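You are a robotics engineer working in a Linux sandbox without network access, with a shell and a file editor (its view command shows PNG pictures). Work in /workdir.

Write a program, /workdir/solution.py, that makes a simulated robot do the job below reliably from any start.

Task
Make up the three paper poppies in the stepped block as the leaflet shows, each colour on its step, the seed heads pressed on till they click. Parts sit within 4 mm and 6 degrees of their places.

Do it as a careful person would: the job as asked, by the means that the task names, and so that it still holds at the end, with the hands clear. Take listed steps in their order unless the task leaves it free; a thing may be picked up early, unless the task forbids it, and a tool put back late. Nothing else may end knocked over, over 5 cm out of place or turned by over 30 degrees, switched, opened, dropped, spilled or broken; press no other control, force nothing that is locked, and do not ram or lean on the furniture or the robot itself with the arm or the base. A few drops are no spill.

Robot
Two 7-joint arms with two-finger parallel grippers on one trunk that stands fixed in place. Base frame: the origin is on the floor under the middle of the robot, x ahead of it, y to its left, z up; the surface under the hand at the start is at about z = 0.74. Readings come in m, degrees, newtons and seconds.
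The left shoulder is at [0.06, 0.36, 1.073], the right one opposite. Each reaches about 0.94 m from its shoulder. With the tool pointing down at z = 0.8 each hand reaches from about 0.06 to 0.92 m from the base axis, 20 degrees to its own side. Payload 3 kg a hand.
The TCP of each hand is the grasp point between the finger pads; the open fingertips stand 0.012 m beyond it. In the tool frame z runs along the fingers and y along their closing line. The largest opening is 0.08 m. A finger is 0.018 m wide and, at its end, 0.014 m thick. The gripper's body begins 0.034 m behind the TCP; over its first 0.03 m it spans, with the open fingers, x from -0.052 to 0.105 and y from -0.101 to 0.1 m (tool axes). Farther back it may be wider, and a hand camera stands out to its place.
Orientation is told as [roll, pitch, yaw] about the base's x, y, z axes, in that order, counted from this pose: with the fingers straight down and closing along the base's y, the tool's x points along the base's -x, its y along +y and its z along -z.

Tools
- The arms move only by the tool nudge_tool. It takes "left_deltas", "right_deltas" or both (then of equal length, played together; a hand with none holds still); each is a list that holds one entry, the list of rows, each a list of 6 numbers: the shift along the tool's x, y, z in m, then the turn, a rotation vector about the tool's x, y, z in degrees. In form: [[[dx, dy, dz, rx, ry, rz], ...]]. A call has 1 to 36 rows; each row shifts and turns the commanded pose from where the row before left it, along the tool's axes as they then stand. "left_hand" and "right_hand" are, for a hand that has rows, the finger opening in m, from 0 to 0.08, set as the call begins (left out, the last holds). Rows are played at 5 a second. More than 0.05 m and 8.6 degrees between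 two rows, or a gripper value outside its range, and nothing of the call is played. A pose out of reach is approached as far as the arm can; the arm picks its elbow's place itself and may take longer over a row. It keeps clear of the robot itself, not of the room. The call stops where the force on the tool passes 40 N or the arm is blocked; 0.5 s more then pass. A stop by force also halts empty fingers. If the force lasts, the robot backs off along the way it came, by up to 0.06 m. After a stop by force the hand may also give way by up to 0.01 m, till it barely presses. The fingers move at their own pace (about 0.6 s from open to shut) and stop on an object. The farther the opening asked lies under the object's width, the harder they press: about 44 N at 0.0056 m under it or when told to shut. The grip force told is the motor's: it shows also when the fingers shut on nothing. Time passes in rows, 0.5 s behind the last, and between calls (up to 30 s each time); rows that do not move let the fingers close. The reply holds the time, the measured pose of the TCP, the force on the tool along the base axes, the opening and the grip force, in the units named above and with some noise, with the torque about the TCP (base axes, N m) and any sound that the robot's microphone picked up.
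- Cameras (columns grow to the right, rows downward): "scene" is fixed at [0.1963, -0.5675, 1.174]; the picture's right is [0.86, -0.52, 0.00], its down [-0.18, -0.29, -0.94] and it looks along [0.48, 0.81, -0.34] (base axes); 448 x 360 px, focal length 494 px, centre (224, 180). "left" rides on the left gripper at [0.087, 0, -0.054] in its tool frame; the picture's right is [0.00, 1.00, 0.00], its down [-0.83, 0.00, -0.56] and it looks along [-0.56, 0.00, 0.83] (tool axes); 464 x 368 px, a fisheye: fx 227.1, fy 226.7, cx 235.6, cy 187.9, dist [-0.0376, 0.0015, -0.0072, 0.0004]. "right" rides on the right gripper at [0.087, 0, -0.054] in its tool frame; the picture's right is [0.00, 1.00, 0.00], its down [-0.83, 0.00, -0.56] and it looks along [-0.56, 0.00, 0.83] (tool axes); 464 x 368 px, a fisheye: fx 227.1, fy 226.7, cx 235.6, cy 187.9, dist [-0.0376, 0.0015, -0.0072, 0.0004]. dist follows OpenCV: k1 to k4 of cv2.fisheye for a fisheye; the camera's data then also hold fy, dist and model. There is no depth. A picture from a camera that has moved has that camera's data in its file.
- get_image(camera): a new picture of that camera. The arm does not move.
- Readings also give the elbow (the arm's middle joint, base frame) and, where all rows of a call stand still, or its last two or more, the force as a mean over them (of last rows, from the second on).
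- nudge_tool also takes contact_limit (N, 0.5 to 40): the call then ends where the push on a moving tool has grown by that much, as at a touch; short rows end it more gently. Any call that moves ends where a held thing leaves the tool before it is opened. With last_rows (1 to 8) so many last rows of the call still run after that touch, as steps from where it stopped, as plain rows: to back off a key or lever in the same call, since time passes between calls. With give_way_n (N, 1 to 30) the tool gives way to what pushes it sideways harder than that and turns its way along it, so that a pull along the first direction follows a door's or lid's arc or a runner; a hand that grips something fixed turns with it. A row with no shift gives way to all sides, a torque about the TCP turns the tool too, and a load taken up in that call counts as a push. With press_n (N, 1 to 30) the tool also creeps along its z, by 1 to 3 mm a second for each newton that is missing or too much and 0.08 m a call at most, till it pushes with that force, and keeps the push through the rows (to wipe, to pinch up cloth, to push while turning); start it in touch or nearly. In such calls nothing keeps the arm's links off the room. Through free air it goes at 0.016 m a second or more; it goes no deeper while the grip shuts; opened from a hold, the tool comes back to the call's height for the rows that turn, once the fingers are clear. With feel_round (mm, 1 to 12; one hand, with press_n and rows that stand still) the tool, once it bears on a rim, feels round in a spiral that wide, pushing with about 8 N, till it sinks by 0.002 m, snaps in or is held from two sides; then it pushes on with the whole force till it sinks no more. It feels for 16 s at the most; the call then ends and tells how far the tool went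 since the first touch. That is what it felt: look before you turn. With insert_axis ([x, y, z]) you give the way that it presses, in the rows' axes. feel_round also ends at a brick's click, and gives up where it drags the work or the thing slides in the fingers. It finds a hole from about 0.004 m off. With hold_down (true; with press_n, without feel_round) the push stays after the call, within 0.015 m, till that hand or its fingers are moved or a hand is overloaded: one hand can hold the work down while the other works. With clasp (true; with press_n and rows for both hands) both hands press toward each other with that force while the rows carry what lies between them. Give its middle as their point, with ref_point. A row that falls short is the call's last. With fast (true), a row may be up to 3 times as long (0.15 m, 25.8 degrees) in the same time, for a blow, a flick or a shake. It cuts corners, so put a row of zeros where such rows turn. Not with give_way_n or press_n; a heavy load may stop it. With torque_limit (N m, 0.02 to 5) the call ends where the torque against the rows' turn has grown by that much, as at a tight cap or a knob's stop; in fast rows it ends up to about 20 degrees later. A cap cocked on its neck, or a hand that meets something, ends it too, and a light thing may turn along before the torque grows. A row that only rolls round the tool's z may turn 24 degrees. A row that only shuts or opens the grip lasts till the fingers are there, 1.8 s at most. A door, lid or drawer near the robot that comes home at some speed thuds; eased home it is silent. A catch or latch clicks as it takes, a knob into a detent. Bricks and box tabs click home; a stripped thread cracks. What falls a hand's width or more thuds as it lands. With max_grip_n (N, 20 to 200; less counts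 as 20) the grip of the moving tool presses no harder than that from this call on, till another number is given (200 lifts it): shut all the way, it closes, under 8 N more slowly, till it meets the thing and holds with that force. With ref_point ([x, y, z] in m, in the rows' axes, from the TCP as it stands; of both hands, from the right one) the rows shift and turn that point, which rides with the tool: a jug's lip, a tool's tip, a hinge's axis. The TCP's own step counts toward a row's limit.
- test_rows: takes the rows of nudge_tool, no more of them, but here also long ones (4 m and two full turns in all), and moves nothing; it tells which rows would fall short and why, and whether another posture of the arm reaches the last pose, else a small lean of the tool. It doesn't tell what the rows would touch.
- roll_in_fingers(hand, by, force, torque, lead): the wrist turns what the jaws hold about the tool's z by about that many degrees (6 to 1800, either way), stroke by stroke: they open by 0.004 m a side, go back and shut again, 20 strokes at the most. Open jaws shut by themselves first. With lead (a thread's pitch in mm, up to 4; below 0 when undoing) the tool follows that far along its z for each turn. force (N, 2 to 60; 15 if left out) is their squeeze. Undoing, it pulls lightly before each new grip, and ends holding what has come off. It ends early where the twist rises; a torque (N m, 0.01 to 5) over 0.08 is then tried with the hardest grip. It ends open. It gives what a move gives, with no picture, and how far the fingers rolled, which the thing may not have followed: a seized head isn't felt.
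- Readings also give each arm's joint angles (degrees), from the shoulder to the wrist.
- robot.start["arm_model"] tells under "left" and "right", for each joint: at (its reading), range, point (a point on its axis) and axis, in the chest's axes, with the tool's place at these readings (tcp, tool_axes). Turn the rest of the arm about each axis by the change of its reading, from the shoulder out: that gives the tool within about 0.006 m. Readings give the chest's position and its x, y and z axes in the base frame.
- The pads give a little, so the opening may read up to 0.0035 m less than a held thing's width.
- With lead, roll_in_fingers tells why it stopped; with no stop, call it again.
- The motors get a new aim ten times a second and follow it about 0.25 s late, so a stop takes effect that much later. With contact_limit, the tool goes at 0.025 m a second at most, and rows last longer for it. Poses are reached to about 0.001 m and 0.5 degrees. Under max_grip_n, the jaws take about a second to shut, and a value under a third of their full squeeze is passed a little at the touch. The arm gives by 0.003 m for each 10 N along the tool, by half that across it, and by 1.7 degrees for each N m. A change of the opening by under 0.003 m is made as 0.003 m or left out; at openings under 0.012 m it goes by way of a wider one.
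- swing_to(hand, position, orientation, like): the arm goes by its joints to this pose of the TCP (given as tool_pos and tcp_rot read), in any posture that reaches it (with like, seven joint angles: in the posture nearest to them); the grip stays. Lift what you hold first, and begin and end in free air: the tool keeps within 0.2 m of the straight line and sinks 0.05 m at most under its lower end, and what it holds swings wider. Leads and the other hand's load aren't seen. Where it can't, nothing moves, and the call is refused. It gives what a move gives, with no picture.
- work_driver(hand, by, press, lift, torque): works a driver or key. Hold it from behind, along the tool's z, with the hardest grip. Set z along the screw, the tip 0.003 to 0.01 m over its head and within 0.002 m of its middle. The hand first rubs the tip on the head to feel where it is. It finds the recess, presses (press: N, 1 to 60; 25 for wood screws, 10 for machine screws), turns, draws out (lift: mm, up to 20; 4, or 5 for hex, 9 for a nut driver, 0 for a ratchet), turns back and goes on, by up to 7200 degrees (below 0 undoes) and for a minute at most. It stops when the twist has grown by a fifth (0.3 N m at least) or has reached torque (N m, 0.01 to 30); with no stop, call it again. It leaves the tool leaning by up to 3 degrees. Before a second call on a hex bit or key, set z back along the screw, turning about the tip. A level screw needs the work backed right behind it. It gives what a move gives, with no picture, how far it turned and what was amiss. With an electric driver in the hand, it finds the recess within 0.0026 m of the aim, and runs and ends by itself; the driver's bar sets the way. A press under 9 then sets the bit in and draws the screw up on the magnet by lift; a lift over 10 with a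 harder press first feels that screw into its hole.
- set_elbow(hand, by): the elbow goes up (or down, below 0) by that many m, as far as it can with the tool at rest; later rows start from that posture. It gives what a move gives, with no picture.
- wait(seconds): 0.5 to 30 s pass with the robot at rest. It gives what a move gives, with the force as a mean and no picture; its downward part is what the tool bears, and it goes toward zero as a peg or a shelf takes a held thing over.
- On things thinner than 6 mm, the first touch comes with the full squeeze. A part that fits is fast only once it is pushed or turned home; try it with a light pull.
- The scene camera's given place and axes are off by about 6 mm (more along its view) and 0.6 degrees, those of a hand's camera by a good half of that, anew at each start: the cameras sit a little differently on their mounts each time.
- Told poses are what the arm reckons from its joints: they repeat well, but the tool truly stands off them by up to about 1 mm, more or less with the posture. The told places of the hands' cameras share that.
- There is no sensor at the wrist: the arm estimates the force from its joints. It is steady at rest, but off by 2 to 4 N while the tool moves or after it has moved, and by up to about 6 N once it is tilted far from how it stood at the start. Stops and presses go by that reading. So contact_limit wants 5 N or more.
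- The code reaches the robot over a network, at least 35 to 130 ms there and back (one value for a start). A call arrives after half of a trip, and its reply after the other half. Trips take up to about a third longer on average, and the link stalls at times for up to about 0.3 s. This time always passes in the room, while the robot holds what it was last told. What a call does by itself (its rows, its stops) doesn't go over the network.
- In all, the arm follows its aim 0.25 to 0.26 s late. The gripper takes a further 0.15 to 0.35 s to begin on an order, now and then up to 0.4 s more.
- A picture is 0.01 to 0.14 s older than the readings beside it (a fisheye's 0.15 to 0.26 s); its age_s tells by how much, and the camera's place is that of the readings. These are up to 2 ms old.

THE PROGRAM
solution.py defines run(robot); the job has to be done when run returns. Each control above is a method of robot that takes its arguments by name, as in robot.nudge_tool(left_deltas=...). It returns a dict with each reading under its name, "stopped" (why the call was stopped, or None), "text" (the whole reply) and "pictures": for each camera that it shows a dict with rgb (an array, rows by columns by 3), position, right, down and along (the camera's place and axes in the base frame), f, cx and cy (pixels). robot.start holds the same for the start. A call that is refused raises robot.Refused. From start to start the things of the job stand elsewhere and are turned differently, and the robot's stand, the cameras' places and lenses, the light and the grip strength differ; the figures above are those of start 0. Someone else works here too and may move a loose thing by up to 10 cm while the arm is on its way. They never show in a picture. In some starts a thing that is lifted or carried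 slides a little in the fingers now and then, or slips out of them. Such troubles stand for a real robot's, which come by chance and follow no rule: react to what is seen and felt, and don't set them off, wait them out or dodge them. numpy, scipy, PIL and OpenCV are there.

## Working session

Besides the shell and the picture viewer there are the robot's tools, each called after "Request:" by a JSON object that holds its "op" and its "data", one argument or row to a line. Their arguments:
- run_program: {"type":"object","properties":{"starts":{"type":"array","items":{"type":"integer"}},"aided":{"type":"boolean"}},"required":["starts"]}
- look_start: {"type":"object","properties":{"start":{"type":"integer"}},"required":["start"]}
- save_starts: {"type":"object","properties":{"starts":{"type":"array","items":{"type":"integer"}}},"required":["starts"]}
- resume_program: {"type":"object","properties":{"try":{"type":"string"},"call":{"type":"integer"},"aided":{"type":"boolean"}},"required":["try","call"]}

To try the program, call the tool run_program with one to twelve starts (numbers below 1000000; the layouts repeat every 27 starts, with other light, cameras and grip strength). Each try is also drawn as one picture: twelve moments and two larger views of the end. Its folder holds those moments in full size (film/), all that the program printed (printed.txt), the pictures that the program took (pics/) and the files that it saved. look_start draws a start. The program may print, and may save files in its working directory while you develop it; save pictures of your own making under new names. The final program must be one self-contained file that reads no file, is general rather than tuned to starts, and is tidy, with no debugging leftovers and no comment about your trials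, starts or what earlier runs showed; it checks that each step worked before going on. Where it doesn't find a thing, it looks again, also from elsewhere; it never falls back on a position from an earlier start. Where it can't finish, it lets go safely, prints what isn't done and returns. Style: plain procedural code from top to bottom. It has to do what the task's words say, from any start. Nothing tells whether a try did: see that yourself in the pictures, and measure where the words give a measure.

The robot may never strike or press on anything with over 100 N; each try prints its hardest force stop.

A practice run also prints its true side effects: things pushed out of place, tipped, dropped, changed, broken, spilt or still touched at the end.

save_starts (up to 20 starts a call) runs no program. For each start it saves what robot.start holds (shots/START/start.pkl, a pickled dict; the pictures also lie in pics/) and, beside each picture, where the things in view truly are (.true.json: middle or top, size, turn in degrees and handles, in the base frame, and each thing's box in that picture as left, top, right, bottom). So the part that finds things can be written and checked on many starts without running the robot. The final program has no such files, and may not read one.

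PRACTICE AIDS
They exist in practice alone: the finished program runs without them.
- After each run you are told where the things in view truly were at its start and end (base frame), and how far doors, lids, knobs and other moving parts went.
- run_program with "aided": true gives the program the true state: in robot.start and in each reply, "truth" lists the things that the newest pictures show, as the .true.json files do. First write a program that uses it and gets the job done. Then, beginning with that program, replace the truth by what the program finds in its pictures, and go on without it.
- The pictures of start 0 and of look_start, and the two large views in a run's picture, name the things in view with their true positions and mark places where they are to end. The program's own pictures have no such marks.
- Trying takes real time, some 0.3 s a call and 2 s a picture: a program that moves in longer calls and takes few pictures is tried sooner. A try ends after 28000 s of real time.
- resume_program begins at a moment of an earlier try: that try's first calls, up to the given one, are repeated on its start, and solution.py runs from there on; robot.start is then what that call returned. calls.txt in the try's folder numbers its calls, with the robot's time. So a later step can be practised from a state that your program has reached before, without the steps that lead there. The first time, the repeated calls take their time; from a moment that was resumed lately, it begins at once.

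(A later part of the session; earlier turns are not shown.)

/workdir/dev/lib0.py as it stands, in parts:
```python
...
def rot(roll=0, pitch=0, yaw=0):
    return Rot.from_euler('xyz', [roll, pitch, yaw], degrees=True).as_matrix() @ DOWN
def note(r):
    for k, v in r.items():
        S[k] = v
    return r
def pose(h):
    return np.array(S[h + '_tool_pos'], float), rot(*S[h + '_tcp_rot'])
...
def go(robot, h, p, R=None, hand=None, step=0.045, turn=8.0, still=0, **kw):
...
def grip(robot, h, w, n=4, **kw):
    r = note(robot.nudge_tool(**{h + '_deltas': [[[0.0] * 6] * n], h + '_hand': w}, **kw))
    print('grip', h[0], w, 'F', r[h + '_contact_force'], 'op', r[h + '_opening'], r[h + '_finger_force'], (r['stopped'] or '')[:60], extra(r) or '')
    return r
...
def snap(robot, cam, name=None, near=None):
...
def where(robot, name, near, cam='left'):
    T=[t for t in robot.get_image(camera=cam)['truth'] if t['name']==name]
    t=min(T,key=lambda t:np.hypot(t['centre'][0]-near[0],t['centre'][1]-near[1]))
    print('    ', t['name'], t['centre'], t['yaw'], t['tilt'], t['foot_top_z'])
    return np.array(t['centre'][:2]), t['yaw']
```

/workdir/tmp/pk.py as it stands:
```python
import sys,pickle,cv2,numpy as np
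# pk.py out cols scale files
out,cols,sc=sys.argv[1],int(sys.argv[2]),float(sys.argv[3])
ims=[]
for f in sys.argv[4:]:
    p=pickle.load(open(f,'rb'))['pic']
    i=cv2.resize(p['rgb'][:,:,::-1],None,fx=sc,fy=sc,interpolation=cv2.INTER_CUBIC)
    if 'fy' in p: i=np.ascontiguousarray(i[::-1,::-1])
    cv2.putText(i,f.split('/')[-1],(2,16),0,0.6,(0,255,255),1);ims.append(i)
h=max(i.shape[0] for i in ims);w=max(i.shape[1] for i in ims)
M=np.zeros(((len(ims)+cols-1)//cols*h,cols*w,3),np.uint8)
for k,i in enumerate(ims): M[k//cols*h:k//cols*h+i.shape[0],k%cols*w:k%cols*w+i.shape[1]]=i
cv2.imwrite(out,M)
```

```bash
cd /workdir; D=$(ls -d runs/* | tail -1); head -32 $D/printed.txt | cut -c1-170; python3 tmp/pk.py tmp/z.png 3 1.3 $D/c4{0,18}.pkl $D/c50.pkl $D/d{0,2,4}.pkl
```

```text
go r [ 0.45 -0.35  1.05] err [ 0.1 -0.5 -0.6] 0.25 F [1.2, 0.1, -0.2] op 0.0799 0.0  
go l [0.441 0.45  0.82 ] err [-0.2 -0.5 -0.2] 0.0 F [-0.1, -0.5, 1.6] op 0.0799 0.1  
     large yellow petal cup [0.441, 0.45, 0.754] 124.0 0 [0.74, 0.769]
go l [0.441 0.45  0.79 ] err [ 0.3 -0.6  0.2] 0.1 F [-1.6, -2.4, 1.0] op 0.0799 0.1  
     large yellow petal cup [0.441, 0.45, 0.754] 124.0 0 [0.74, 0.769]
go l [0.441 0.45  0.765] err [ 0.6 -0.4 14.2] 0.1 F [-1.6, -2.4, 8.0] op 0.0799 0.0 stopped in row 7 (left hand): the force on the tool changed  
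     c40 large yellow petal cup [0.441, 0.45, 0.754] 125.0 0 [0.739, 0.768]
go l [0.441 0.45  0.8  ] err [-0.3 -0.3 -0.7] 0.0 F [-0.3, -2.9, -0.1] op 0.0799 0.1  
go l [0.441 0.45  0.79 ] err [-0.2 -0.3 -0.1] 0.1 F [0.9, -2.5, 1.1] op 0.0799 0.1  
     large yellow petal cup [0.441, 0.45, 0.754] 125.0 0 [0.74, 0.769]
go l [0.441 0.45  0.772] err [ 0.1  0.2 -0.6] 0.2 F [0.9, -0.9, 2.2] op 0.0799 0.0  
     c418 large yellow petal cup [0.44, 0.449, 0.757] 126.0 18 [0.726, 0.788]
grip l 0.0 F [-0.8, 0.2, 7.8] op 0.0084 21.0  
go l [0.441 0.45  0.8  ] err [-0.5  0.  -1.5] 0.1 F [0.6, -1.0, 0.8] op 0.0043 18.5  
     c518 large yellow petal cup [0.445, 0.427, 0.775] 131.0 41 [0.73, 0.82]
go l [0.441 0.45  0.772] err [-0.9  0.2 13.8] 0.14 F [1.0, -2.3, 1.3] op 0.0043 19.4 stopped in row 3 (left hand): the force on the tool changed  
grip l 0.08 F [0.7, -1.8, 0.9] op 0.0797 0.0  
go l [0.441 0.45  0.8  ] err [-0.1  0.3  0.4] 0.22 F [-0.6, -1.1, 0.0] op 0.0797 0.2  
     large yellow petal cup [0.438, 0.453, 0.754] 126.0 0 [0.74, 0.769]
go l [0.438 0.453 0.79 ] err [-0.1  0.1  0.4] 0.44 F [-2.0, -1.4, 1.8] op 0.0797 0.1  
     large yellow petal cup [0.438, 0.453, 0.754] 126.0 0 [0.74, 0.769]
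go l [0.438 0.453 0.76 ] err [ 0.1  0.5 20.4] 0.37 F [1.1, -0.9, 2.7] op 0.0797 0.0 stopped in row 6 (left hand): the force on the tool changed  
     c436 large yellow petal cup [0.437, 0.454, 0.754] 126.0 0 [0.74, 0.769]
go l [0.438 0.453 0.8  ] err [-0.2 -0.2  0.2] 0.37 F [0.5, -1.1, 1.2] op 0.0797 0.1  
go l [0.438 0.453 0.95 ] err [ 0.2 -0.2 -0.4] 0.6 F [0.6, -0.7, -1.8] op 0.0797 0.0  
go l [0.783 0.013 0.93 ] err [-0.2  1.   0. ] 0.22 F [-0.2, -1.9, -0.8] op 0.0317 0.1  
go l [0.783 0.013 0.853] err [-0.7 -0.3  0.6] 0.22 F [-0.4, -0.9, -0.1] op 0.0317 0.1  
grip l 0.0 F [-0.4, -0.8, -0.1] op 0.0079 31.8  
     d0 poppy stem [0.783, 0.013, 0.815] -85.0 0 [0.746, 0.883]
go l [0.783 0.013 0.93 ] err [-1.  -0.3  0.3] 0.22 F [0.1, -1.5, 1.0] op 0.0079 31.5  
     d1 poppy stem [0.782, 0.013, 0.891] -85.0 0 [0.823, 0.96]
go l [0.783 0.013 0.96 ] err [-0.9  0.   0.1] 0.2 F [-0.8, 0.6, 1.5] op 0.0079 31.4  Traceback (most recent call last):
  File "/workdir/tmp/pk.py", line 6, in <module>
    p=pickle.load(open(f,'rb'))['pic']
                  ~~~~^^^^^^^^
FileNotFoundError: [Errno 2] No such file or directory: 'runs/008_start0/c50.pkl'
```

View /workdir/tmp/z.png

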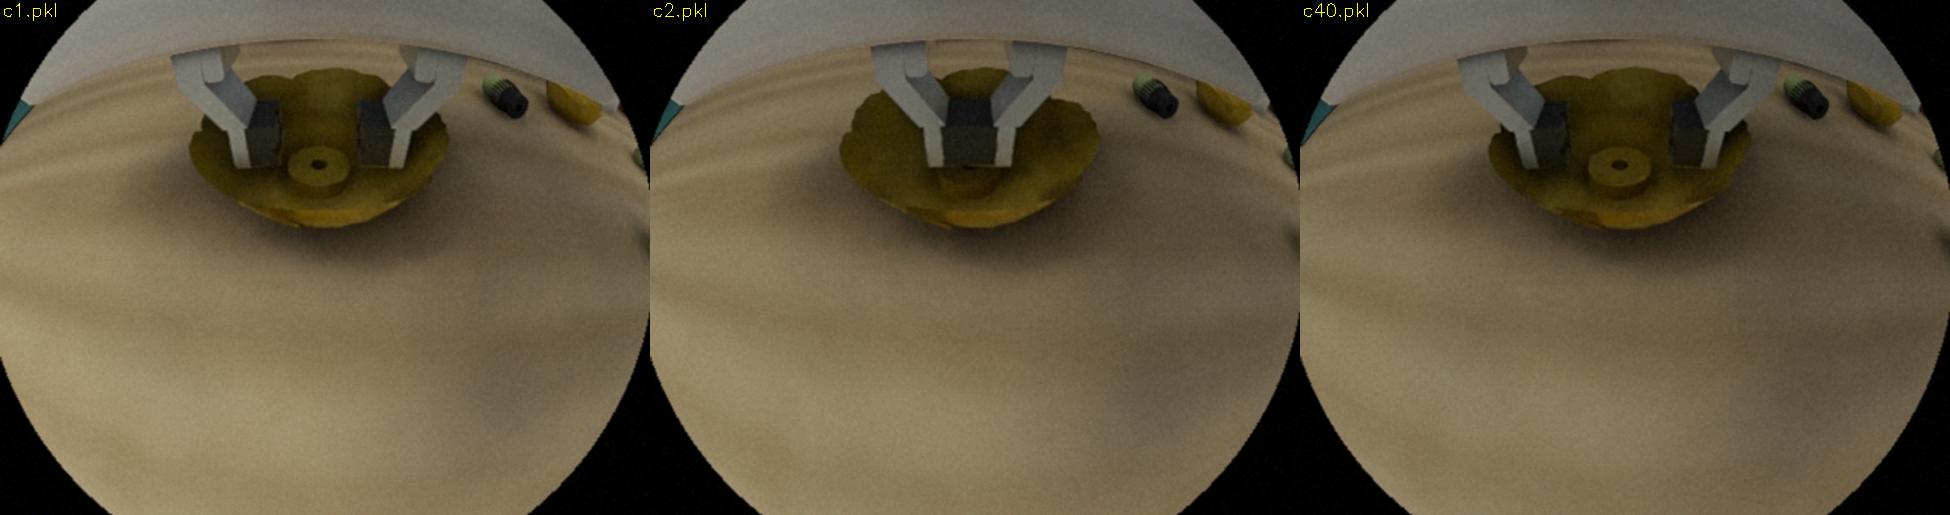

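```bash
cd /workdir
cat > dev/e3.py <<'E'
def run(robot):
    note(robot.start)
    h='left'
    go(robot,'right',[0.45,-0.35,1.05],rot())
    c=np.array([0.441,0.45]); R=rot()
    go(robot,h,[*c,0.80],R,hand=0.02,still=5)
    c,y=where(robot,'large yellow petal cup',c)
    for w in (0.02,0.026,0.032,0.038,0.044):
        go(robot,h,[*c,0.784],R,hand=w,still=3)
        c,y=where(robot,'large yellow petal cup',c)
        r=go(robot,h,[*c,0.755],R,step=0.0015,contact_limit=5)
        print('   W',w,'tip height',r['left_tool_pos'][2]-0.752)
        go(robot,h,[*c,0.784],R,step=0.01)
    for z,w0,w1 in ((0.767,0.024,0.034),(0.771,0.03,0.042),(0.775,0.034,0.048)):
        go(robot,h,[*c,0.784],R,hand=w0,still=3)
        c,y=where(robot,'large yellow petal cup',c)
        go(robot,h,[*c,z],R,step=0.005)
        grip(robot,h,w1,n=5)
        go(robot,h,[*c,0.80],R,step=0.01)
        where(robot,'large yellow petal cup',c)
        go(robot,h,[c[0],c[1]-0.05,0.85],R)
        go(robot,h,[*c,0.80],R)
        where(robot,'large yellow petal cup',c)
        go(robot,h,[*c,z+0.001],R,step=0.005,contact_limit=6)
        grip(robot,h,w0,n=5)
        go(robot,h,[*c,0.79],R,step=0.01)
E
cat dev/lib0.py dev/e3.py > solution.py
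```

```text
(no output)
```

Request:
{"op": "run_program", "data": {
  "starts": [27],
  "aided": true
}}

```text
start 27: the program ran to its end; ended at 93 s after 59 calls; force stops 1, the hardest at 40 N; side effects: none; picture: runs/009_start27/film.png
truly, at the start (base frame, m): stepped block middle [0.649, 0.236, 0.767], turned -93.0 degrees; poppy stem middle [0.783, 0.013, 0.814], turned -85.0 degrees; leaf collar middle [0.482, 0.094, 0.751], turned -173.0 degrees; large orange petal cup middle [0.643, 0.01, 0.754], turned 101.0 degrees; small orange petal cup middle [0.758, 0.451, 0.753], turned -163.0 degrees; poppy stem middle [0.787, -0.039, 0.814], turned -85.0 degrees; leaf collar middle [0.545, 0.006, 0.751], turned 119.0 degrees; large yellow petal cup middle [0.441, 0.45, 0.754], turned 124.0 degrees; small yellow petal cup middle [0.538, 0.256, 0.753], turned 4.0 degrees; poppy stem middle [0.792, -0.091, 0.814], turned -85.0 degrees; leaf collar middle [0.409, 0.226, 0.751], turned 86.0 degrees; large pink petal cup middle [0.648, 0.482, 0.754], turned 48.0 degrees; small pink petal cup middle [0.766, 0.221, 0.753], turned -38.0 degrees; seed head middle [0.523, 0.333, 0.749], turned 15.0 degrees; seed head middle [0.505, 0.157, 0.749], turned 93.0 degrees; seed head middle [0.551, -0.087, 0.749], turned -5.0 degrees
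truly, at the end (base frame, m): stepped block middle [0.649, 0.236, 0.767], turned -93.0 degrees; poppy stem middle [0.783, 0.013, 0.814], turned -85.0 degrees; leaf collar middle [0.482, 0.094, 0.751], turned -173.0 degrees; large orange petal cup middle [0.643, 0.01, 0.754], turned 101.0 degrees; small orange petal cup middle [0.758, 0.451, 0.753], turned -163.0 degrees; poppy stem middle [0.787, -0.039, 0.814], turned -85.0 degrees; leaf collar middle [0.545, 0.006, 0.751], turned 119.0 degrees; large yellow petal cup middle [0.442, 0.451, 0.754], turned 123.0 degrees; small yellow petal cup middle [0.538, 0.256, 0.753], turned 4.0 degrees; poppy stem middle [0.792, -0.091, 0.814], turned -85.0 degrees; leaf collar middle [0.409, 0.226, 0.751], turned 86.0 degrees; large pink petal cup middle [0.648, 0.482, 0.754], turned 48.0 degrees; small pink petal cup middle [0.766, 0.221, 0.753], turned -38.0 degrees; seed head middle [0.523, 0.333, 0.749], turned 15.0 degrees; seed head middle [0.505, 0.157, 0.749], turned 93.0 degrees; seed head middle [0.551, -0.087, 0.749], turned -5.0 degrees
 large yellow petal cup [0.441, 0.452, 0.788] 124.0 0 [0.773, 0.802]
go l [0.441 0.402 0.85 ] err [-1.   0.7 -0.8] 0.41 F [-0.5, 0.9, -0.1] op 0.0305 0.0  
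go l [0.441 0.452 0.8  ] err [-0.8 -0.3  0.2] 0.46 F [0.7, -1.0, 1.2] op 0.0305 0.0  
     large yellow petal cup [0.44, 0.452, 0.788] 124.0 0 [0.773, 0.802]
go l [0.441 0.452 0.768] err [-0.3 -0.5 -0.4] 0.41 F [0.3, 0.6, 1.5] op 0.0305 0.1  
grip l 0.024 F [0.2, 0.7, 1.6] op 0.0235 0.1  
go l [0.441 0.452 0.79 ] err [-0.4 -0.3 -0.6] 0.41 F [-0.6, -0.3, -1.8] op 0.0235 0.1  
go l [0.441 0.452 0.784] err [-0.5 -0.2 -0.5] 0.41 F [-0.9, -0.4, 0.7] op 0.0295 0.0  
     large yellow petal cup [0.441, 0.452, 0.754] 124.0 0 [0.74, 0.769]
go l [0.441 0.452 0.771] err [-0.2 -0.1 -0.3] 0.41 F [-0.7, -0.3, 0.9] op 0.0295 0.1  
grip l 0.042 F [-0.7, -0.1, 0.7] op 0.0361 0.0  
go l [0.441 0.452 0.8  ] err [-0.7 -0.3  0.2] 0.41 F [0.2, 0.4, -1.8] op 0.0361 0.0  
     large yellow petal cup [0.44, 0.452, 0.784] 124.0 0 [0.77, 0.799]
go l [0.441 0.402 0.85 ] err [ 0.2  0.2 -0.3] 0.41 F [-1.4, -0.1, 0.5] op 0.0362 0.0  
go l [0.441 0.452 0.8  ] err [ 0.4 -0.1 -0.5] 0.37 F [-0.6, -1.0, 0.7] op 0.0362 0.0  
     large yellow petal cup [0.441, 0.452, 0.783] 124.0 0 [0.769, 0.798]
go l [0.441 0.452 0.772] err [ 0.1 -0.8 -0.5] 0.41 F [0.4, 0.5, 1.1] op 0.0362 0.0  
grip l 0.03 F [0.3, 0.3, 0.9] op 0.03 0.0  
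go l [0.441 0.452 0.79 ] err [-0.9 -0.8 -0.8] 0.41 F [-0.7, 0.3, -1.4] op 0.03 0.1  
go l [0.441 0.452 0.784] err [-0.9 -0.6 -0.6] 0.41 F [-0.7, 0.3, 1.1] op 0.034 0.0  
     large yellow petal cup [0.44, 0.452, 0.754] 124.0 0 [0.74, 0.769]
go l [0.44  0.452 0.775] err [-0.8 -0.2 -0.8] 0.41 F [-0.4, 0.5, 0.8] op 0.034 0.0  
grip l 0.048 F [-0.4, 0.6, 0.7] op 0.041 0.1  
go l [0.44  0.452 0.8  ] err [-0.6 -0.6 -0.8] 0.42 F [-0.1, 0.3, -0.7] op 0.041 0.0  
     large yellow petal cup [0.441, 0.452, 0.78] 124.0 0 [0.765, 0.795]
go l [0.44  0.402 0.85 ] err [-1.3  0.2 -1.1] 0.41 F [-0.1, 0.7, -0.6] op 0.041 0.0  
go l [0.44  0.452 0.8  ] err [-0.4 -0.9 -0.5] 0.46 F [-0.8, -0.6, 0.6] op 0.0411 0.0  
     large yellow petal cup [0.441, 0.452, 0.78] 124.0 0 [0.765, 0.795]
go l [0.44  0.452 0.776] err [-0.7 -0.6 -0.8] 0.41 F [-0.6, -0.2, 1.2] op 0.0411 0.0  
grip l 0.034 F [-0.2, 0.2, 0.6] op 0.0311 0.1 stopped in row 1 (left hand): the force on the tool passed i ['stops so far: 1, the hardest at 40 N']
go l [0.44  0.452 0.79 ] err [-1.2 -0.6 -0.5] 0.41 F [-0.2, 0.0, -1.7] op 0.0341 0.1  ['stops so far: 1, the hardest at 40 N']
```

```bash
cd /workdir; D=$(ls -d runs/* | tail -1); grep -A1 -B1 "  W" $D/printed.txt | grep -v "^--" | grep -E "W|stopped" | cut -c1-100; sed -n 29,45p $D/printed.txt | cut -c1-130
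```

```text
go l [0.441 0.45  0.755] err [ 0.5 -0.3  8.4] 0.25 F [0.1, 0.0, 0.0] op 0.0197 0.0 stopped in row 16
   W 0.02 tip height 0.011399999999999966
go l [0.441 0.45  0.755] err [0.  0.8 9.8] 0.32 F [-0.3, -0.3, 1.4] op 0.0257 0.1 stopped in row 15 
   W 0.026 tip height 0.012800000000000034
go l [0.441 0.451 0.755] err [-0.3 -0.7 14.3] 0.22 F [1.3, 0.0, 1.0] op 0.0314 0.1 stopped in row 12
   W 0.032 tip height 0.017299999999999982
go l [0.441 0.452 0.755] err [ 0.2  0.5 13.9] 0.14 F [-1.0, -0.7, 0.5] op 0.0339 0.1 stopped in row 
   W 0.038 tip height 0.016900000000000026
go l [0.441 0.452 0.755] err [ 0.1  0.  13.9] 0.14 F [-0.4, -0.2, 1.7] op 0.0358 0.0 stopped in row 
   W 0.044 tip height 0.016900000000000026
go l [0.441 0.452 0.784] err [-0.6 -0.1  0. ] 0.41 F [-0.7, 0.5, -0.6] op 0.0224 0.0  
     large yellow petal cup [0.441, 0.452, 0.754] 124.0 0 [0.74, 0.769]
go l [0.441 0.452 0.767] err [ 0.  -0.3 -0.4] 0.41 F [0.0, -0.1, 0.6] op 0.0224 0.1  
grip l 0.034 F [0.0, -0.2, 0.6] op 0.0304 0.0  
go l [0.441 0.452 0.8  ] err [-0.2 -0.5 -0.5] 0.41 F [-1.2, 0.2, -1.3] op 0.0304 0.1  
     large yellow petal cup [0.441, 0.452, 0.788] 124.0 0 [0.773, 0.802]
go l [0.441 0.402 0.85 ] err [-1.   0.7 -0.8] 0.41 F [-0.5, 0.9, -0.1] op 0.0305 0.0  
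go l [0.441 0.452 0.8  ] err [-0.8 -0.3  0.2] 0.46 F [0.7, -1.0, 1.2] op 0.0305 0.0  
     large yellow petal cup [0.44, 0.452, 0.788] 124.0 0 [0.773, 0.802]
go l [0.441 0.452 0.768] err [-0.3 -0.5 -0.4] 0.41 F [0.3, 0.6, 1.5] op 0.0305 0.1  
grip l 0.024 F [0.2, 0.7, 1.6] op 0.0235 0.1  
go l [0.441 0.452 0.79 ] err [-0.4 -0.3 -0.6] 0.41 F [-0.6, -0.3, -1.8] op 0.0235 0.1  
go l [0.441 0.452 0.784] err [-0.5 -0.2 -0.5] 0.41 F [-0.9, -0.4, 0.7] op 0.0295 0.0  
     large yellow petal cup [0.441, 0.452, 0.754] 124.0 0 [0.74, 0.769]
go l [0.441 0.452 0.771] err [-0.2 -0.1 -0.3] 0.41 F [-0.7, -0.3, 0.9] op 0.0295 0.1  
grip l 0.042 F [-0.7, -0.1, 0.7] op 0.0361 0.0  
go l [0.441 0.452 0.8  ] err [-0.7 -0.3  0.2] 0.41 F [0.2, 0.4, -1.8] op 0.0361 0.0  
```

```bash
cd /workdir
cat > dev/e4.py <<'E'
def run(robot):
    note(robot.start)
    h='left'
    go(robot,'right',[0.45,-0.35,1.05],rot())
    s=np.array([0.783,0.013]); R=rot(0,-20,0)
    go(robot,h,[*s,0.95],R,hand=0.03)
    go(robot,h,[*s,0.853],R,step=0.02)
    grip(robot,h,0.0,n=8,max_grip_n=40)
    go(robot,h,[*s,0.96],R,step=0.02)
    b=np.array([0.649,0.236])+0.094*np.array([np.cos(np.radians(87)),np.sin(np.radians(87))])
    go(robot,h,[*b,0.96],R)
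    for d in ((0,.001),(0,.002),(0,-.001),(0,-.002),(0,.003),(.002,0),(-.002,0),(0,0)):
        go(robot,h,[*(b+d),0.906],R,step=0.01,still=1)
        print(d)
        r=go(robot,h,[*(b+d),0.87 if d==(0,0) else 0.89],R,step=0.002,contact_limit=6)
    grip(robot,h,0.03)
    go(robot,h,[*b,0.95],R,step=0.02)
    snap(robot,h,'d4',b)
    c=np.array([0.408,0.226]); R=rot(0,0,-94+180)
    go(robot,h,[*c,0.95],R)
    go(robot,h,[*c,0.8],R,hand=0.035)
    c,y=where(robot,'leaf collar',c)
    go(robot,h,[*c,0.759],R,step=0.01)
    grip(robot,h,0.0,n=8,max_grip_n=20)
    go(robot,h,[*c,0.95],R)
    R=rot()
    go(robot,h,[*b,0.95],R)
    snap(robot,h,'e0',b)
    for d in ((0,.001),(0,.002),(0,-.001),(0,-.002),(.002,0),(-.002,0),(0,0)):
        go(robot,h,[*(b+d),0.93],R,step=0.01,still=1)
        print(d)
        r=go(robot,h,[*(b+d),0.88 if d==(0,0) else 0.893],R,step=0.003,contact_limit=6)
    snap(robot,h,'e1',b)
    grip(robot,h,0.03)
    go(robot,h,[*b,0.95],R,step=0.02)
    snap(robot,h,'e2',b)
    c=np.array([0.441,0.45])
    go(robot,h,[*c,0.95],R)
    go(robot,h,[*c,0.8],R,hand=0.026,still=3)
    c,y=where(robot,'large yellow petal cup',c)
    go(robot,h,[*c,0.771],R,step=0.01)
    grip(robot,h,0.0395,n=5)
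    go(robot,h,[*c,0.96],R)
    go(robot,h,[*b,0.96],R)
    snap(robot,h,'f0',b)
    for d in ((0,.001),(0,.002),(0,-.002),(0,.003),(.002,0),(-.002,0),(0,0)):
        go(robot,h,[*(b+d),0.944],R,step=0.01,still=1)
        print(d)
        r=go(robot,h,[*(b+d),0.905 if d==(0,0) else 0.928],R,step=0.003,contact_limit=6)
    snap(robot,h,'f1',b)
    grip(robot,h,0.026)
    go(robot,h,[*b,0.96],R,step=0.02)
    snap(robot,h,'f2',b)
    c=np.array([0.538,0.256])
    go(robot,h,[*c,0.96],R,hand=0.075)
    go(robot,h,[*c,0.8],R,still=3)
    c,y=where(robot,'small yellow petal cup',c)
    go(robot,h,[*c,0.769],R,step=0.01)
    grip(robot,h,0.0,n=8,max_grip_n=20)
    go(robot,h,[*c,0.96],R)
    go(robot,h,[*b,0.96],R)
    snap(robot,h,'g0',b)
    go(robot,h,[*b,0.94],R,step=0.01)
    go(robot,h,[*b,0.91],R,step=0.003,contact_limit=6)
    snap(robot,h,'g1',b)
    grip(robot,h,0.058)
    go(robot,h,[*b,0.96],R,step=0.02)
    snap(robot,h,'g2',b)
E
cat dev/lib0.py dev/e4.py > solution.py
```

```text
(no output)
```

Request:
{"op": "run_program", "data": {
  "starts": [0],
  "aided": true
}}

```text
start 0: the program ran to its end; ended at 147 s after 91 calls; force stops 0; side effects: none; picture: runs/010_start0/film.png
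truly, at the start (base frame, m): stepped block middle [0.649, 0.236, 0.767], turned -93.0 degrees; poppy stem middle [0.783, 0.013, 0.814], turned -85.0 degrees; leaf collar middle [0.482, 0.094, 0.751], turned -173.0 degrees; large orange petal cup middle [0.643, 0.011, 0.754], turned 101.0 degrees; small orange petal cup middle [0.758, 0.451, 0.753], turned -163.0 degrees; poppy stem middle [0.787, -0.038, 0.814], turned -85.0 degrees; leaf collar middle [0.545, 0.006, 0.751], turned 119.0 degrees; large yellow petal cup middle [0.441, 0.45, 0.754], turned 124.0 degrees; small yellow petal cup middle [0.538, 0.256, 0.753], turned 4.0 degrees; poppy stem middle [0.792, -0.09, 0.814], turned -85.0 degrees; leaf collar middle [0.408, 0.226, 0.751], turned 86.0 degrees; large pink petal cup middle [0.647, 0.482, 0.754], turned 48.0 degrees; small pink petal cup middle [0.766, 0.222, 0.753], turned -37.0 degrees; seed head middle [0.523, 0.334, 0.749], turned 15.0 degrees; seed head middle [0.505, 0.157, 0.749], turned 93.0 degrees; seed head middle [0.551, -0.087, 0.749], turned -5.0 degrees
truly, at the end (base frame, m): stepped block middle [0.649, 0.236, 0.767], turned -93.0 degrees; poppy stem middle [0.654, 0.33, 0.838], turned -79.0 degrees; leaf collar middle [0.482, 0.094, 0.751], turned -173.0 degrees; large orange petal cup middle [0.643, 0.011, 0.754], turned 101.0 degrees; small orange petal cup middle [0.758, 0.451, 0.753], turned -163.0 degrees; poppy stem middle [0.787, -0.038, 0.814], turned -85.0 degrees; leaf collar middle [0.545, 0.006, 0.751], turned 119.0 degrees; large yellow petal cup middle [0.654, 0.33, 0.896], turned 124.0 degrees; small yellow petal cup middle [0.654, 0.33, 0.903], turned 3.0 degrees; poppy stem middle [0.792, -0.09, 0.814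], turned -85.0 degrees; leaf collar middle [0.654, 0.331, 0.831], turned 0.0 degrees; large pink petal cup middle [0.647, 0.482, 0.754], turned 48.0 degrees; small pink petal cup middle [0.766, 0.222, 0.753], turned -37.0 degrees; seed head middle [0.523, 0.334, 0.749], turned 15.0 degrees; seed head middle [0.505, 0.157, 0.749], turned 93.0 degrees; seed head middle [0.551, -0.087, 0.749], turned -5.0 degrees
 [-0.3 -0.4  0.1] 0.46 F [-0.9, -1.5, -1.0] op 0.0367 0.1  
(0, 0)
go l [0.6539 0.3299 0.905 ] err [-0.3 -0.3  7.9] 0.46 F [-0.4, -0.2, 0.3] op 0.0367 0.1 stopped in row 13 (left hand): the force on the tool changed 
     f1 poppy stem [0.654, 0.33, 0.838] -79.0 0 [0.77, 0.907]
     f1 large yellow petal cup [0.654, 0.329, 0.896] 124.0 1 [0.881, 0.912]
     f1 leaf collar [0.654, 0.33, 0.831] 0.0 0 [0.82, 0.841]
grip l 0.026 F [-1.1, -0.5, -0.1] op 0.0264 0.1  
go l [0.6539 0.3299 0.96  ] err [-0.3  0.1 -0.1] 0.32 F [-1.1, -0.5, 0.9] op 0.0264 0.1  
     f2 poppy stem [0.654, 0.33, 0.838] -79.0 0 [0.77, 0.907]
     f2 large yellow petal cup [0.654, 0.33, 0.896] 124.0 0 [0.882, 0.911]
     f2 leaf collar [0.654, 0.331, 0.831] 0.0 0 [0.82, 0.841]
go l [0.538 0.256 0.96 ] err [ 0.1 -0.1 -0.2] 0.33 F [1.7, -0.8, 2.4] op 0.0746 0.0  
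go l [0.538 0.256 0.8  ] err [ 0.2 -0.8  0. ] 0.33 F [-0.8, -2.0, -0.9] op 0.0746 0.0  
     small yellow petal cup [0.538, 0.256, 0.753] 4.0 0 [0.74, 0.767]
go l [0.538 0.256 0.769] err [-0.1 -0.5  0. ] 0.33 F [0.4, -0.2, 3.7] op 0.0746 0.0  
grip l 0.0 F [0.1, -0.4, 3.7] op 0.048 16.8  
go l [0.538 0.256 0.96 ] err [ 0.  -0.3 -0.1] 0.32 F [0.4, -1.0, 0.5] op 0.048 17.4  
go l [0.6539 0.3299 0.96  ] err [ 0.5  0.4 -0.5] 0.32 F [-1.5, -1.4, -0.6] op 0.048 17.6  
     g0 poppy stem [0.654, 0.33, 0.838] -79.0 0 [0.77, 0.907]
     g0 large yellow petal cup [0.654, 0.33, 0.896] 124.0 0 [0.882, 0.911]
     g0 small yellow petal cup [0.654, 0.33, 0.944] 3.0 0 [0.931, 0.958]
     g0 leaf collar [0.654, 0.331, 0.831] 0.0 0 [0.82, 0.841]
go l [0.6539 0.3299 0.94  ] err [ 0.4  0.3 -0.3] 0.32 F [-3.3, -1.1, 0.3] op 0.048 17.4  
go l [0.6539 0.3299 0.91  ] err [ 0.7  0.6 13.1] 0.32 F [0.3, -1.0, 2.3] op 0.048 17.6 stopped in row 7 (left hand): the force on the tool changed  
     g1 poppy stem [0.654, 0.33, 0.838] -79.0 0 [0.77, 0.907]
     g1 large yellow petal cup [0.654, 0.33, 0.896] 124.0 0 [0.882, 0.911]
     g1 small yellow petal cup [0.654, 0.33, 0.908] 3.0 0 [0.894, 0.921]
     g1 leaf collar [0.654, 0.33, 0.831] 0.0 0 [0.82, 0.841]
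grip l 0.058 F [0.4, -1.1, 1.9] op 0.0578 0.1  
go l [0.6539 0.3299 0.96  ] err [-0.2 -0.7 -1. ] 0.32 F [-0.1, -1.1, -1.4] op 0.0578 0.0  
     g2 poppy stem [0.654, 0.33, 0.838] -79.0 0 [0.77, 0.907]
     g2 large yellow petal cup [0.654, 0.33, 0.896] 124.0 0 [0.882, 0.911]
     g2 small yellow petal cup [0.654, 0.33, 0.903] 3.0 0 [0.89, 0.917]
     g2 leaf collar [0.654, 0.331, 0.831] 0.0 0 [0.82, 0.841]
```

```bash
cd /workdir; D=$(ls -d runs/* | tail -1); grep -A1 -E "^\(" $D/printed.txt | grep -v "^--" | paste - - | cut -c1-120; grep "^    " $D/printed.txt | head -12; python3 tmp/pk.py tmp/z.png 4 1 $D/{e0,e1,e2,f0,f1,f2,g0,g2}.pkl
```

```text
(0, 0.001)	go l [0.6539 0.3309 0.89  ] err [ 0.4 -0.5  0. ] 0.11 F [-0.1, 0.3, -0.2] op 0.0077 44.2  
(0, 0.002)	go l [0.6539 0.3319 0.89  ] err [ 0.3 -0.4  0. ] 0.11 F [0.7, -1.1, -0.1] op 0.0077 43.6  
(0, -0.001)	go l [0.6539 0.3289 0.89  ] err [ 0.6 -1.  11.6] 0.11 F [-0.8, -0.8, 2.0] op 0.0077 43.9 stopped in row 5 (l
(0, -0.002)	go l [0.6539 0.3279 0.89  ] err [-0.1  0.9 11.4] 0.11 F [-1.9, -1.0, 1.2] op 0.0077 44.3 stopped in row 6 (l
(0, 0.003)	go l [0.6539 0.3329 0.89  ] err [ 0.4 -0.6 11.2] 0.11 F [1.9, 0.0, 1.9] op 0.0077 43.5 stopped in row 6 (left
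(0.002, 0)	go l [0.6559 0.3299 0.89  ] err [-0.4  0.8  0.3] 0.38 F [-0.5, -0.2, 2.3] op 0.0077 43.6  
(-0.002, 0)	go l [0.6519 0.3299 0.89  ] err [ 0.1  0.1 11.6] 0.57 F [0.8, -0.3, 0.9] op 0.0077 43.9 stopped in row 5 (le
(0, 0)	go l [0.6539 0.3299 0.87  ] err [0.5 0.1 7.6] 0.51 F [-0.2, -0.9, 0.2] op 0.0079 44.0 stopped in row 18 (left han
(0, 0.001)	go l [0.6539 0.3309 0.893 ] err [ 0.3 -0.1  1. ] 0.1 F [0.4, -1.0, 0.9] op 0.0161 20.3  
(0, 0.002)	go l [0.6539 0.3319 0.893 ] err [0.5 0.  6.6] 0.1 F [-0.4, -2.6, 1.5] op 0.0158 20.6 stopped in row 13 (left 
(0, -0.001)	go l [0.6539 0.3289 0.893 ] err [1.1 0.  6.7] 0.14 F [0.2, -2.4, 2.5] op 0.0158 20.4 stopped in row 13 (left
(0, -0.002)	go l [0.6539 0.3279 0.893 ] err [-0.9  0.4  6.5] 0.22 F [-1.0, 0.2, 3.4] op 0.0158 20.6 stopped in row 13 (l
(0.002, 0)	go l [0.6559 0.3299 0.893 ] err [ 0.4 -0.1  6.4] 0.14 F [-0.6, -1.5, 1.5] op 0.0158 20.5 stopped in row 13 (l
(-0.002, 0)	go l [0.6519 0.3299 0.893 ] err [ 0.2 -0.8  6.5] 0.24 F [-1.2, -1.1, -0.2] op 0.0158 20.6 stopped in row 13 
(0, 0)	go l [0.6539 0.3299 0.88  ] err [-0.   0.3 18.7] 0.37 F [0.6, -1.2, 1.1] op 0.0161 20.8 stopped in row 13 (left h
(0, 0.001)	go l [0.6539 0.3309 0.928 ] err [ 0.5 -0.1 -0.1] 0.49 F [-0.6, -2.2, 0.9] op 0.0365 0.1  
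(0, 0.002)	go l [0.6539 0.3319 0.928 ] err [ 0.9  0.1 -0.2] 0.49 F [-0.6, -1.6, 2.2] op 0.0365 0.1  
(0, -0.002)	go l [0.6539 0.3279 0.928 ] err [ 0.8 -0.5  9.7] 0.49 F [-1.2, -1.7, 1.2] op 0.0365 0.1 stopped in row 5 (le
(0, 0.003)	go l [0.6539 0.3329 0.928 ] err [-0.4 -0.2 -0.5] 0.32 F [-0.3, -1.2, 0.7] op 0.0365 0.0  
(0.002, 0)	go l [0.6559 0.3299 0.928 ] err [-0.2  0.3 -0.5] 0.32 F [1.5, -2.1, 2.2] op 0.0365 0.1  
(-0.002, 0)	go l [0.6519 0.3299 0.928 ] err [-0.   0.6  8.9] 0.32 F [-0.5, -2.7, -0.3] op 0.0367 0.1 stopped in row 5 (l
(0, 0)	go l [0.6539 0.3299 0.905 ] err [-0.3 -0.3  7.9] 0.46 F [-0.4, -0.2, 0.3] op 0.0367 0.1 stopped in row 13 (left h
     d4 poppy stem [0.654, 0.33, 0.839] -79.0 0 [0.77, 0.907]
     leaf collar [0.408, 0.226, 0.751] 86.0 0 [0.74, 0.761]
     e0 poppy stem [0.654, 0.33, 0.839] -79.0 0 [0.77, 0.907]
     e0 leaf collar [0.653, 0.33, 0.942] 0.0 0 [0.931, 0.953]
     e1 poppy stem [0.654, 0.33, 0.839] -79.0 0 [0.77, 0.907]
     e1 leaf collar [0.653, 0.33, 0.892] 0.0 1 [0.881, 0.903]
     e2 poppy stem [0.654, 0.33, 0.838] -79.0 0 [0.77, 0.907]
     e2 leaf collar [0.654, 0.331, 0.831] 0.0 0 [0.82, 0.841]
     large yellow petal cup [0.441, 0.45, 0.754] 124.0 0 [0.74, 0.769]
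     f0 poppy stem [0.654, 0.33, 0.838] -79.0 0 [0.77, 0.907]
     f0 large yellow petal cup [0.654, 0.331, 0.944] 124.0 0 [0.929, 0.959]
     f0 leaf collar [0.654, 0.331, 0.831] 0.0 0 [0.82, 0.841]
```

View /workdir/tmp/z.png

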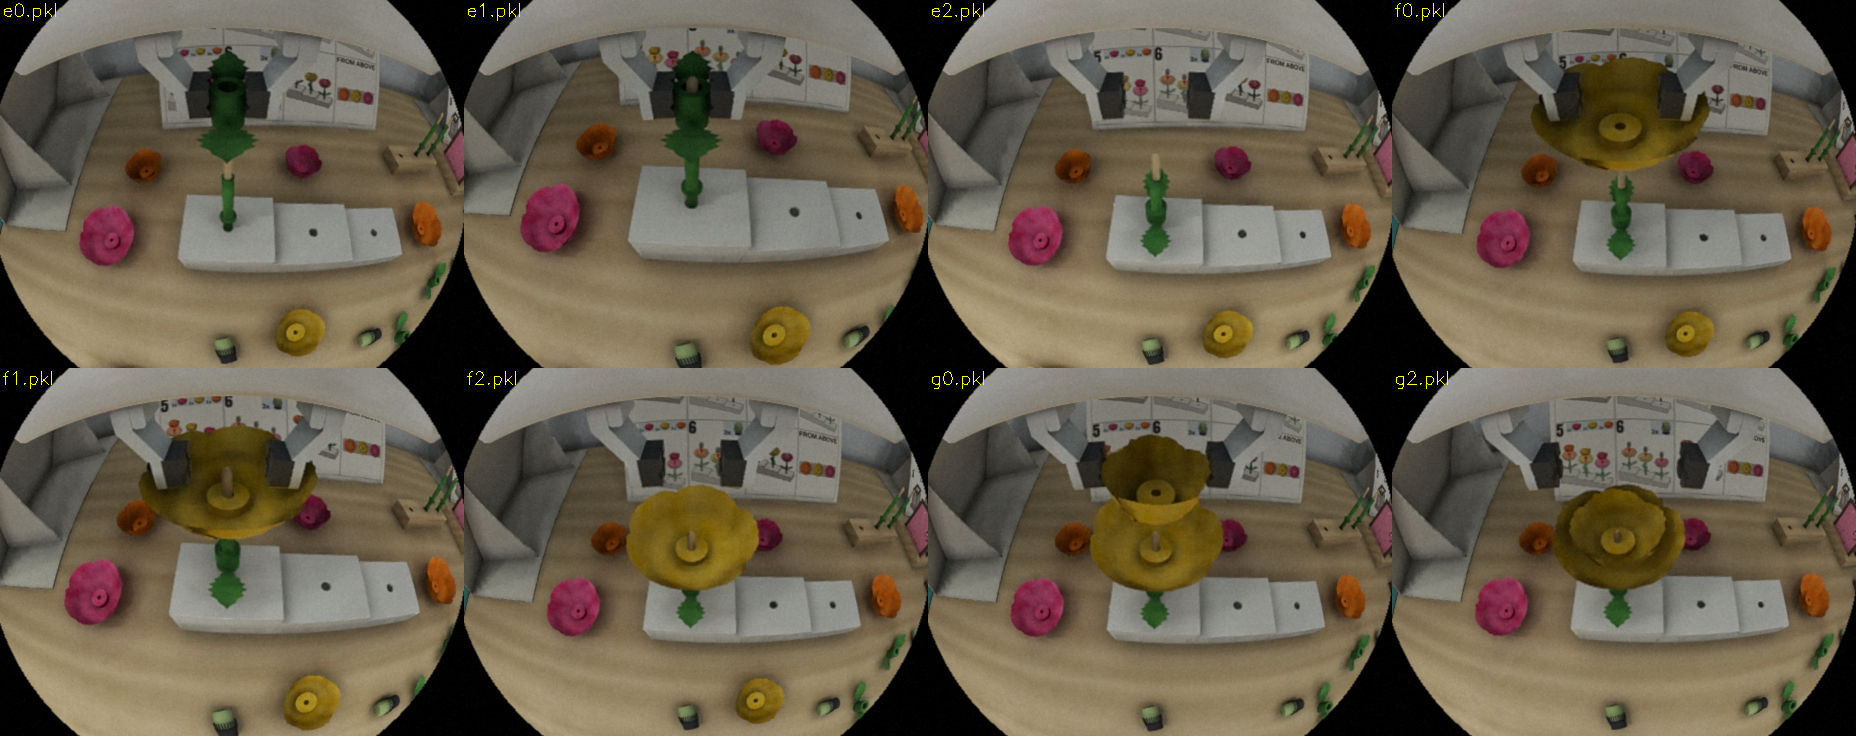

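```bash
cd /workdir
cat > dev/e5.py <<'E'
def run(robot):
    note(robot.start)
    h='right'
    c=np.array([0.551,-0.087]); R=rot(0,0,-5)
    go(robot,h,[*c,0.83],R,hand=0.035,still=3)
    c,y=where(robot,'seed head',c,'right')
    g=c-0.011*np.array([np.cos(np.radians(y)),np.sin(np.radians(y))])
    go(robot,h,[*g,0.754],R,step=0.015)
    grip(robot,h,0.0,n=8,max_grip_n=25)
    snap(robot,h,'h0',c)
    go(robot,h,[*g,0.95],R)
    H=np.array([0.45,0.0,1.0])
    A=rot(0,-45,90); B=rot(0,-45,-90)
    go(robot,h,H-A@np.array([-0.011,0,0.005]),A)
    snap(robot,h,'h1',H)
    h='left'
    go(robot,h,[0.6,0.3,1.05],rot())
    go(robot,h,H-B[:,2]*0.08,B,hand=0.03)
    snap(robot,h,'h2',H)
    snap(robot,'scene','h3',H)
    go(robot,h,H-B[:,2]*0.0135,B,step=0.01,contact_limit=6)
    snap(robot,h,'h4',H)
    snap(robot,'right','h5',H)
    grip(robot,h,0.0,n=8,max_grip_n=200)
    grip(robot,'right',0.035)
    go(robot,h,H-B[:,2]*0.08,B,step=0.02)
    snap(robot,h,'h6')
    go(robot,'right',[0.45,-0.3,1.05],rot())
    b=np.array([0.649,0.236])+0.094*np.array([np.cos(np.radians(87)),np.sin(np.radians(87))])+[0.0005,0.0005]
    R=rot()
    go(robot,h,[*b,1.0],R)
    go(robot,h,[*b,0.95],R)
    snap(robot,h,'h7',b)
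    go(robot,h,[*b,0.915],R,step=0.002,contact_limit=6)
    snap(robot,h,'h8',b)
    p=pose(h)[0]
    go(robot,h,p-[0,0,0.012],R,step=0.001,contact_limit=20)
    snap(robot,h,'h9',b)
    p=pose(h)[0]
    go(robot,h,p-[0,0,0.014],R,step=0.001,contact_limit=33)
    snap(robot,h,'h10',b)
    grip(robot,h,0.024)
    go(robot,h,[*b,0.97],R)
    snap(robot,h,'h11',b)
E
cat dev/lib0.py dev/e5.py > solution.py
```

```text
(no output)
```

Request:
{"op": "resume_program", "data": {
  "try": "010_start0",
  "call": 91,
  "aided": true
}}

```text
start 0: the program ran to its end; ended at 194 s after 32 calls; force stops 1, the hardest at 40 N; side effects: poppy inner1 is still touched; picture: runs/011_start0/film.png
truly, at the start (base frame, m): stepped block middle [0.649, 0.236, 0.767], turned -93.0 degrees; poppy stem middle [0.783, 0.013, 0.814], turned -85.0 degrees; leaf collar middle [0.482, 0.094, 0.751], turned -173.0 degrees; large orange petal cup middle [0.643, 0.011, 0.754], turned 101.0 degrees; small orange petal cup middle [0.758, 0.451, 0.753], turned -163.0 degrees; poppy stem middle [0.787, -0.038, 0.814], turned -85.0 degrees; leaf collar middle [0.545, 0.006, 0.751], turned 119.0 degrees; large yellow petal cup middle [0.441, 0.45, 0.754], turned 124.0 degrees; small yellow petal cup middle [0.538, 0.256, 0.753], turned 4.0 degrees; poppy stem middle [0.792, -0.09, 0.814], turned -85.0 degrees; leaf collar middle [0.408, 0.226, 0.751], turned 86.0 degrees; large pink petal cup middle [0.647, 0.482, 0.754], turned 48.0 degrees; small pink petal cup middle [0.766, 0.222, 0.753], turned -37.0 degrees; seed head middle [0.523, 0.334, 0.749], turned 15.0 degrees; seed head middle [0.505, 0.157, 0.749], turned 93.0 degrees; seed head middle [0.551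, -0.087, 0.749], turned -5.0 degrees
truly, at the end (base frame, m): stepped block middle [0.649, 0.236, 0.767], turned -93.0 degrees; poppy stem middle [0.649, 0.331, 0.882], turned -82.0 degrees; leaf collar middle [0.482, 0.094, 0.751], turned -173.0 degrees; large orange petal cup middle [0.643, 0.011, 0.754], turned 101.0 degrees; small orange petal cup middle [0.758, 0.451, 0.753], turned -163.0 degrees; poppy stem middle [0.787, -0.038, 0.814], turned -85.0 degrees; leaf collar middle [0.545, 0.006, 0.751], turned 119.0 degrees; large yellow petal cup middle [0.653, 0.331, 0.94], turned 124.0 degrees; small yellow petal cup middle [0.654, 0.331, 0.947], turned 3.0 degrees; poppy stem middle [0.792, -0.09, 0.814], turned -85.0 degrees; leaf collar middle [0.649, 0.331, 0.879], turned -9.0 degrees; large pink petal cup middle [0.647, 0.482, 0.754], turned 48.0 degrees; small pink petal cup middle [0.766, 0.222, 0.753], turned -37.0 degrees; seed head middle [0.523, 0.334, 0.749], turned 15.0 degrees; seed head middle [0.505, 0.157, 0.749], turned 93.0 degrees; seed head middle [0.654, 0.331, 0.957], turned -2.0 degrees
err [-0.2 -0.1 -0.3] 0.57 F [-2.3, -0.1, -1.3] op 0.0166 44.0  
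go l [0.6544 0.3304 0.95  ] err [-0.3  0.1  0.3] 0.57 F [-0.5, -2.9, 1.0] op 0.0166 44.1  
     h7 poppy stem [0.654, 0.33, 0.838] -79.0 0 [0.77, 0.907]
     h7 large yellow petal cup [0.654, 0.33, 0.896] 124.0 0 [0.882, 0.911]
     h7 small yellow petal cup [0.654, 0.33, 0.903] 3.0 0 [0.89, 0.917]
     h7 leaf collar [0.654, 0.331, 0.831] 0.0 0 [0.82, 0.841]
     h7 seed head [0.655, 0.33, 0.938] 0.0 1 [0.922, 0.954]
go l [0.6544 0.3304 0.915 ] err [ 1.1  0.1 12.2] 0.79 F [-0.3, -0.9, 2.0] op 0.0166 44.0 stopped in row 17 (left hand): the force on the tool changed 
     h8 poppy stem [0.655, 0.33, 0.838] -79.0 1 [0.77, 0.907]
     h8 large yellow petal cup [0.656, 0.33, 0.896] 124.0 1 [0.881, 0.912]
     h8 small yellow petal cup [0.656, 0.33, 0.903] 3.0 1 [0.889, 0.917]
     h8 leaf collar [0.655, 0.331, 0.831] 0.0 1 [0.819, 0.842]
     h8 seed head [0.656, 0.33, 0.915] 0.0 1 [0.899, 0.931]
go l [0.6555 0.3305 0.9152] err [ 0.7  0.  10.3] 0.41 F [0.5, -0.8, 21.4] op 0.0166 44.0  ['heard: snap']
     h9 poppy stem [0.655, 0.33, 0.838] -79.0 1 [0.769, 0.907]
     h9 large yellow petal cup [0.657, 0.33, 0.896] 124.0 1 [0.88, 0.912]
     h9 small yellow petal cup [0.657, 0.33, 0.903] 3.0 1 [0.889, 0.917]
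     h9 leaf collar [0.655, 0.331, 0.83] 0.0 1 [0.818, 0.842]
     h9 seed head [0.657, 0.33, 0.913] 1.0 0 [0.898, 0.929]
go l [0.6562 0.3305 0.9115] err [ 3.5  0.1 13.7] 0.73 F [0.4, -1.3, 5.2] op 0.0166 43.8 stopped in row 14 (left hand): the force on the tool passed  ['stops so far: 1, the hardest at 40 N']
     h10 poppy stem [0.657, 0.33, 0.838] -80.0 3 [0.769, 0.907]
     h10 large yellow petal cup [0.659, 0.33, 0.896] 123.0 3 [0.879, 0.913]
     h10 small yellow petal cup [0.659, 0.33, 0.903] 2.0 3 [0.888, 0.918]
     h10 leaf collar [0.656, 0.331, 0.83] -1.0 3 [0.818, 0.843]
     h10 seed head [0.66, 0.331, 0.913] 0.0 2 [0.898, 0.929]
grip l 0.024 F [2.0, -2.0, 0.6] op 0.0209 0.1  ['stops so far: 1, the hardest at 40 N']
go l [0.6544 0.3304 0.97  ] err [ 0.1  0.7 -1.2] 0.25 F [-0.6, 1.6, -6.0] op 0.0206 0.1  ['stops so far: 1, the hardest at 40 N']
     h11 poppy stem [0.647, 0.331, 0.882] -81.0 6 [0.813, 0.951]
     h11 large yellow petal cup [0.653, 0.331, 0.94] 124.0 5 [0.921, 0.959]
     h11 small yellow petal cup [0.654, 0.331, 0.947] 3.0 5 [0.931, 0.963]
     h11 leaf collar [0.647, 0.331, 0.877] -17.0 7 [0.861, 0.892]
     h11 seed head [0.655, 0.331, 0.957] -2.0 6 [0.941, 0.973]
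```

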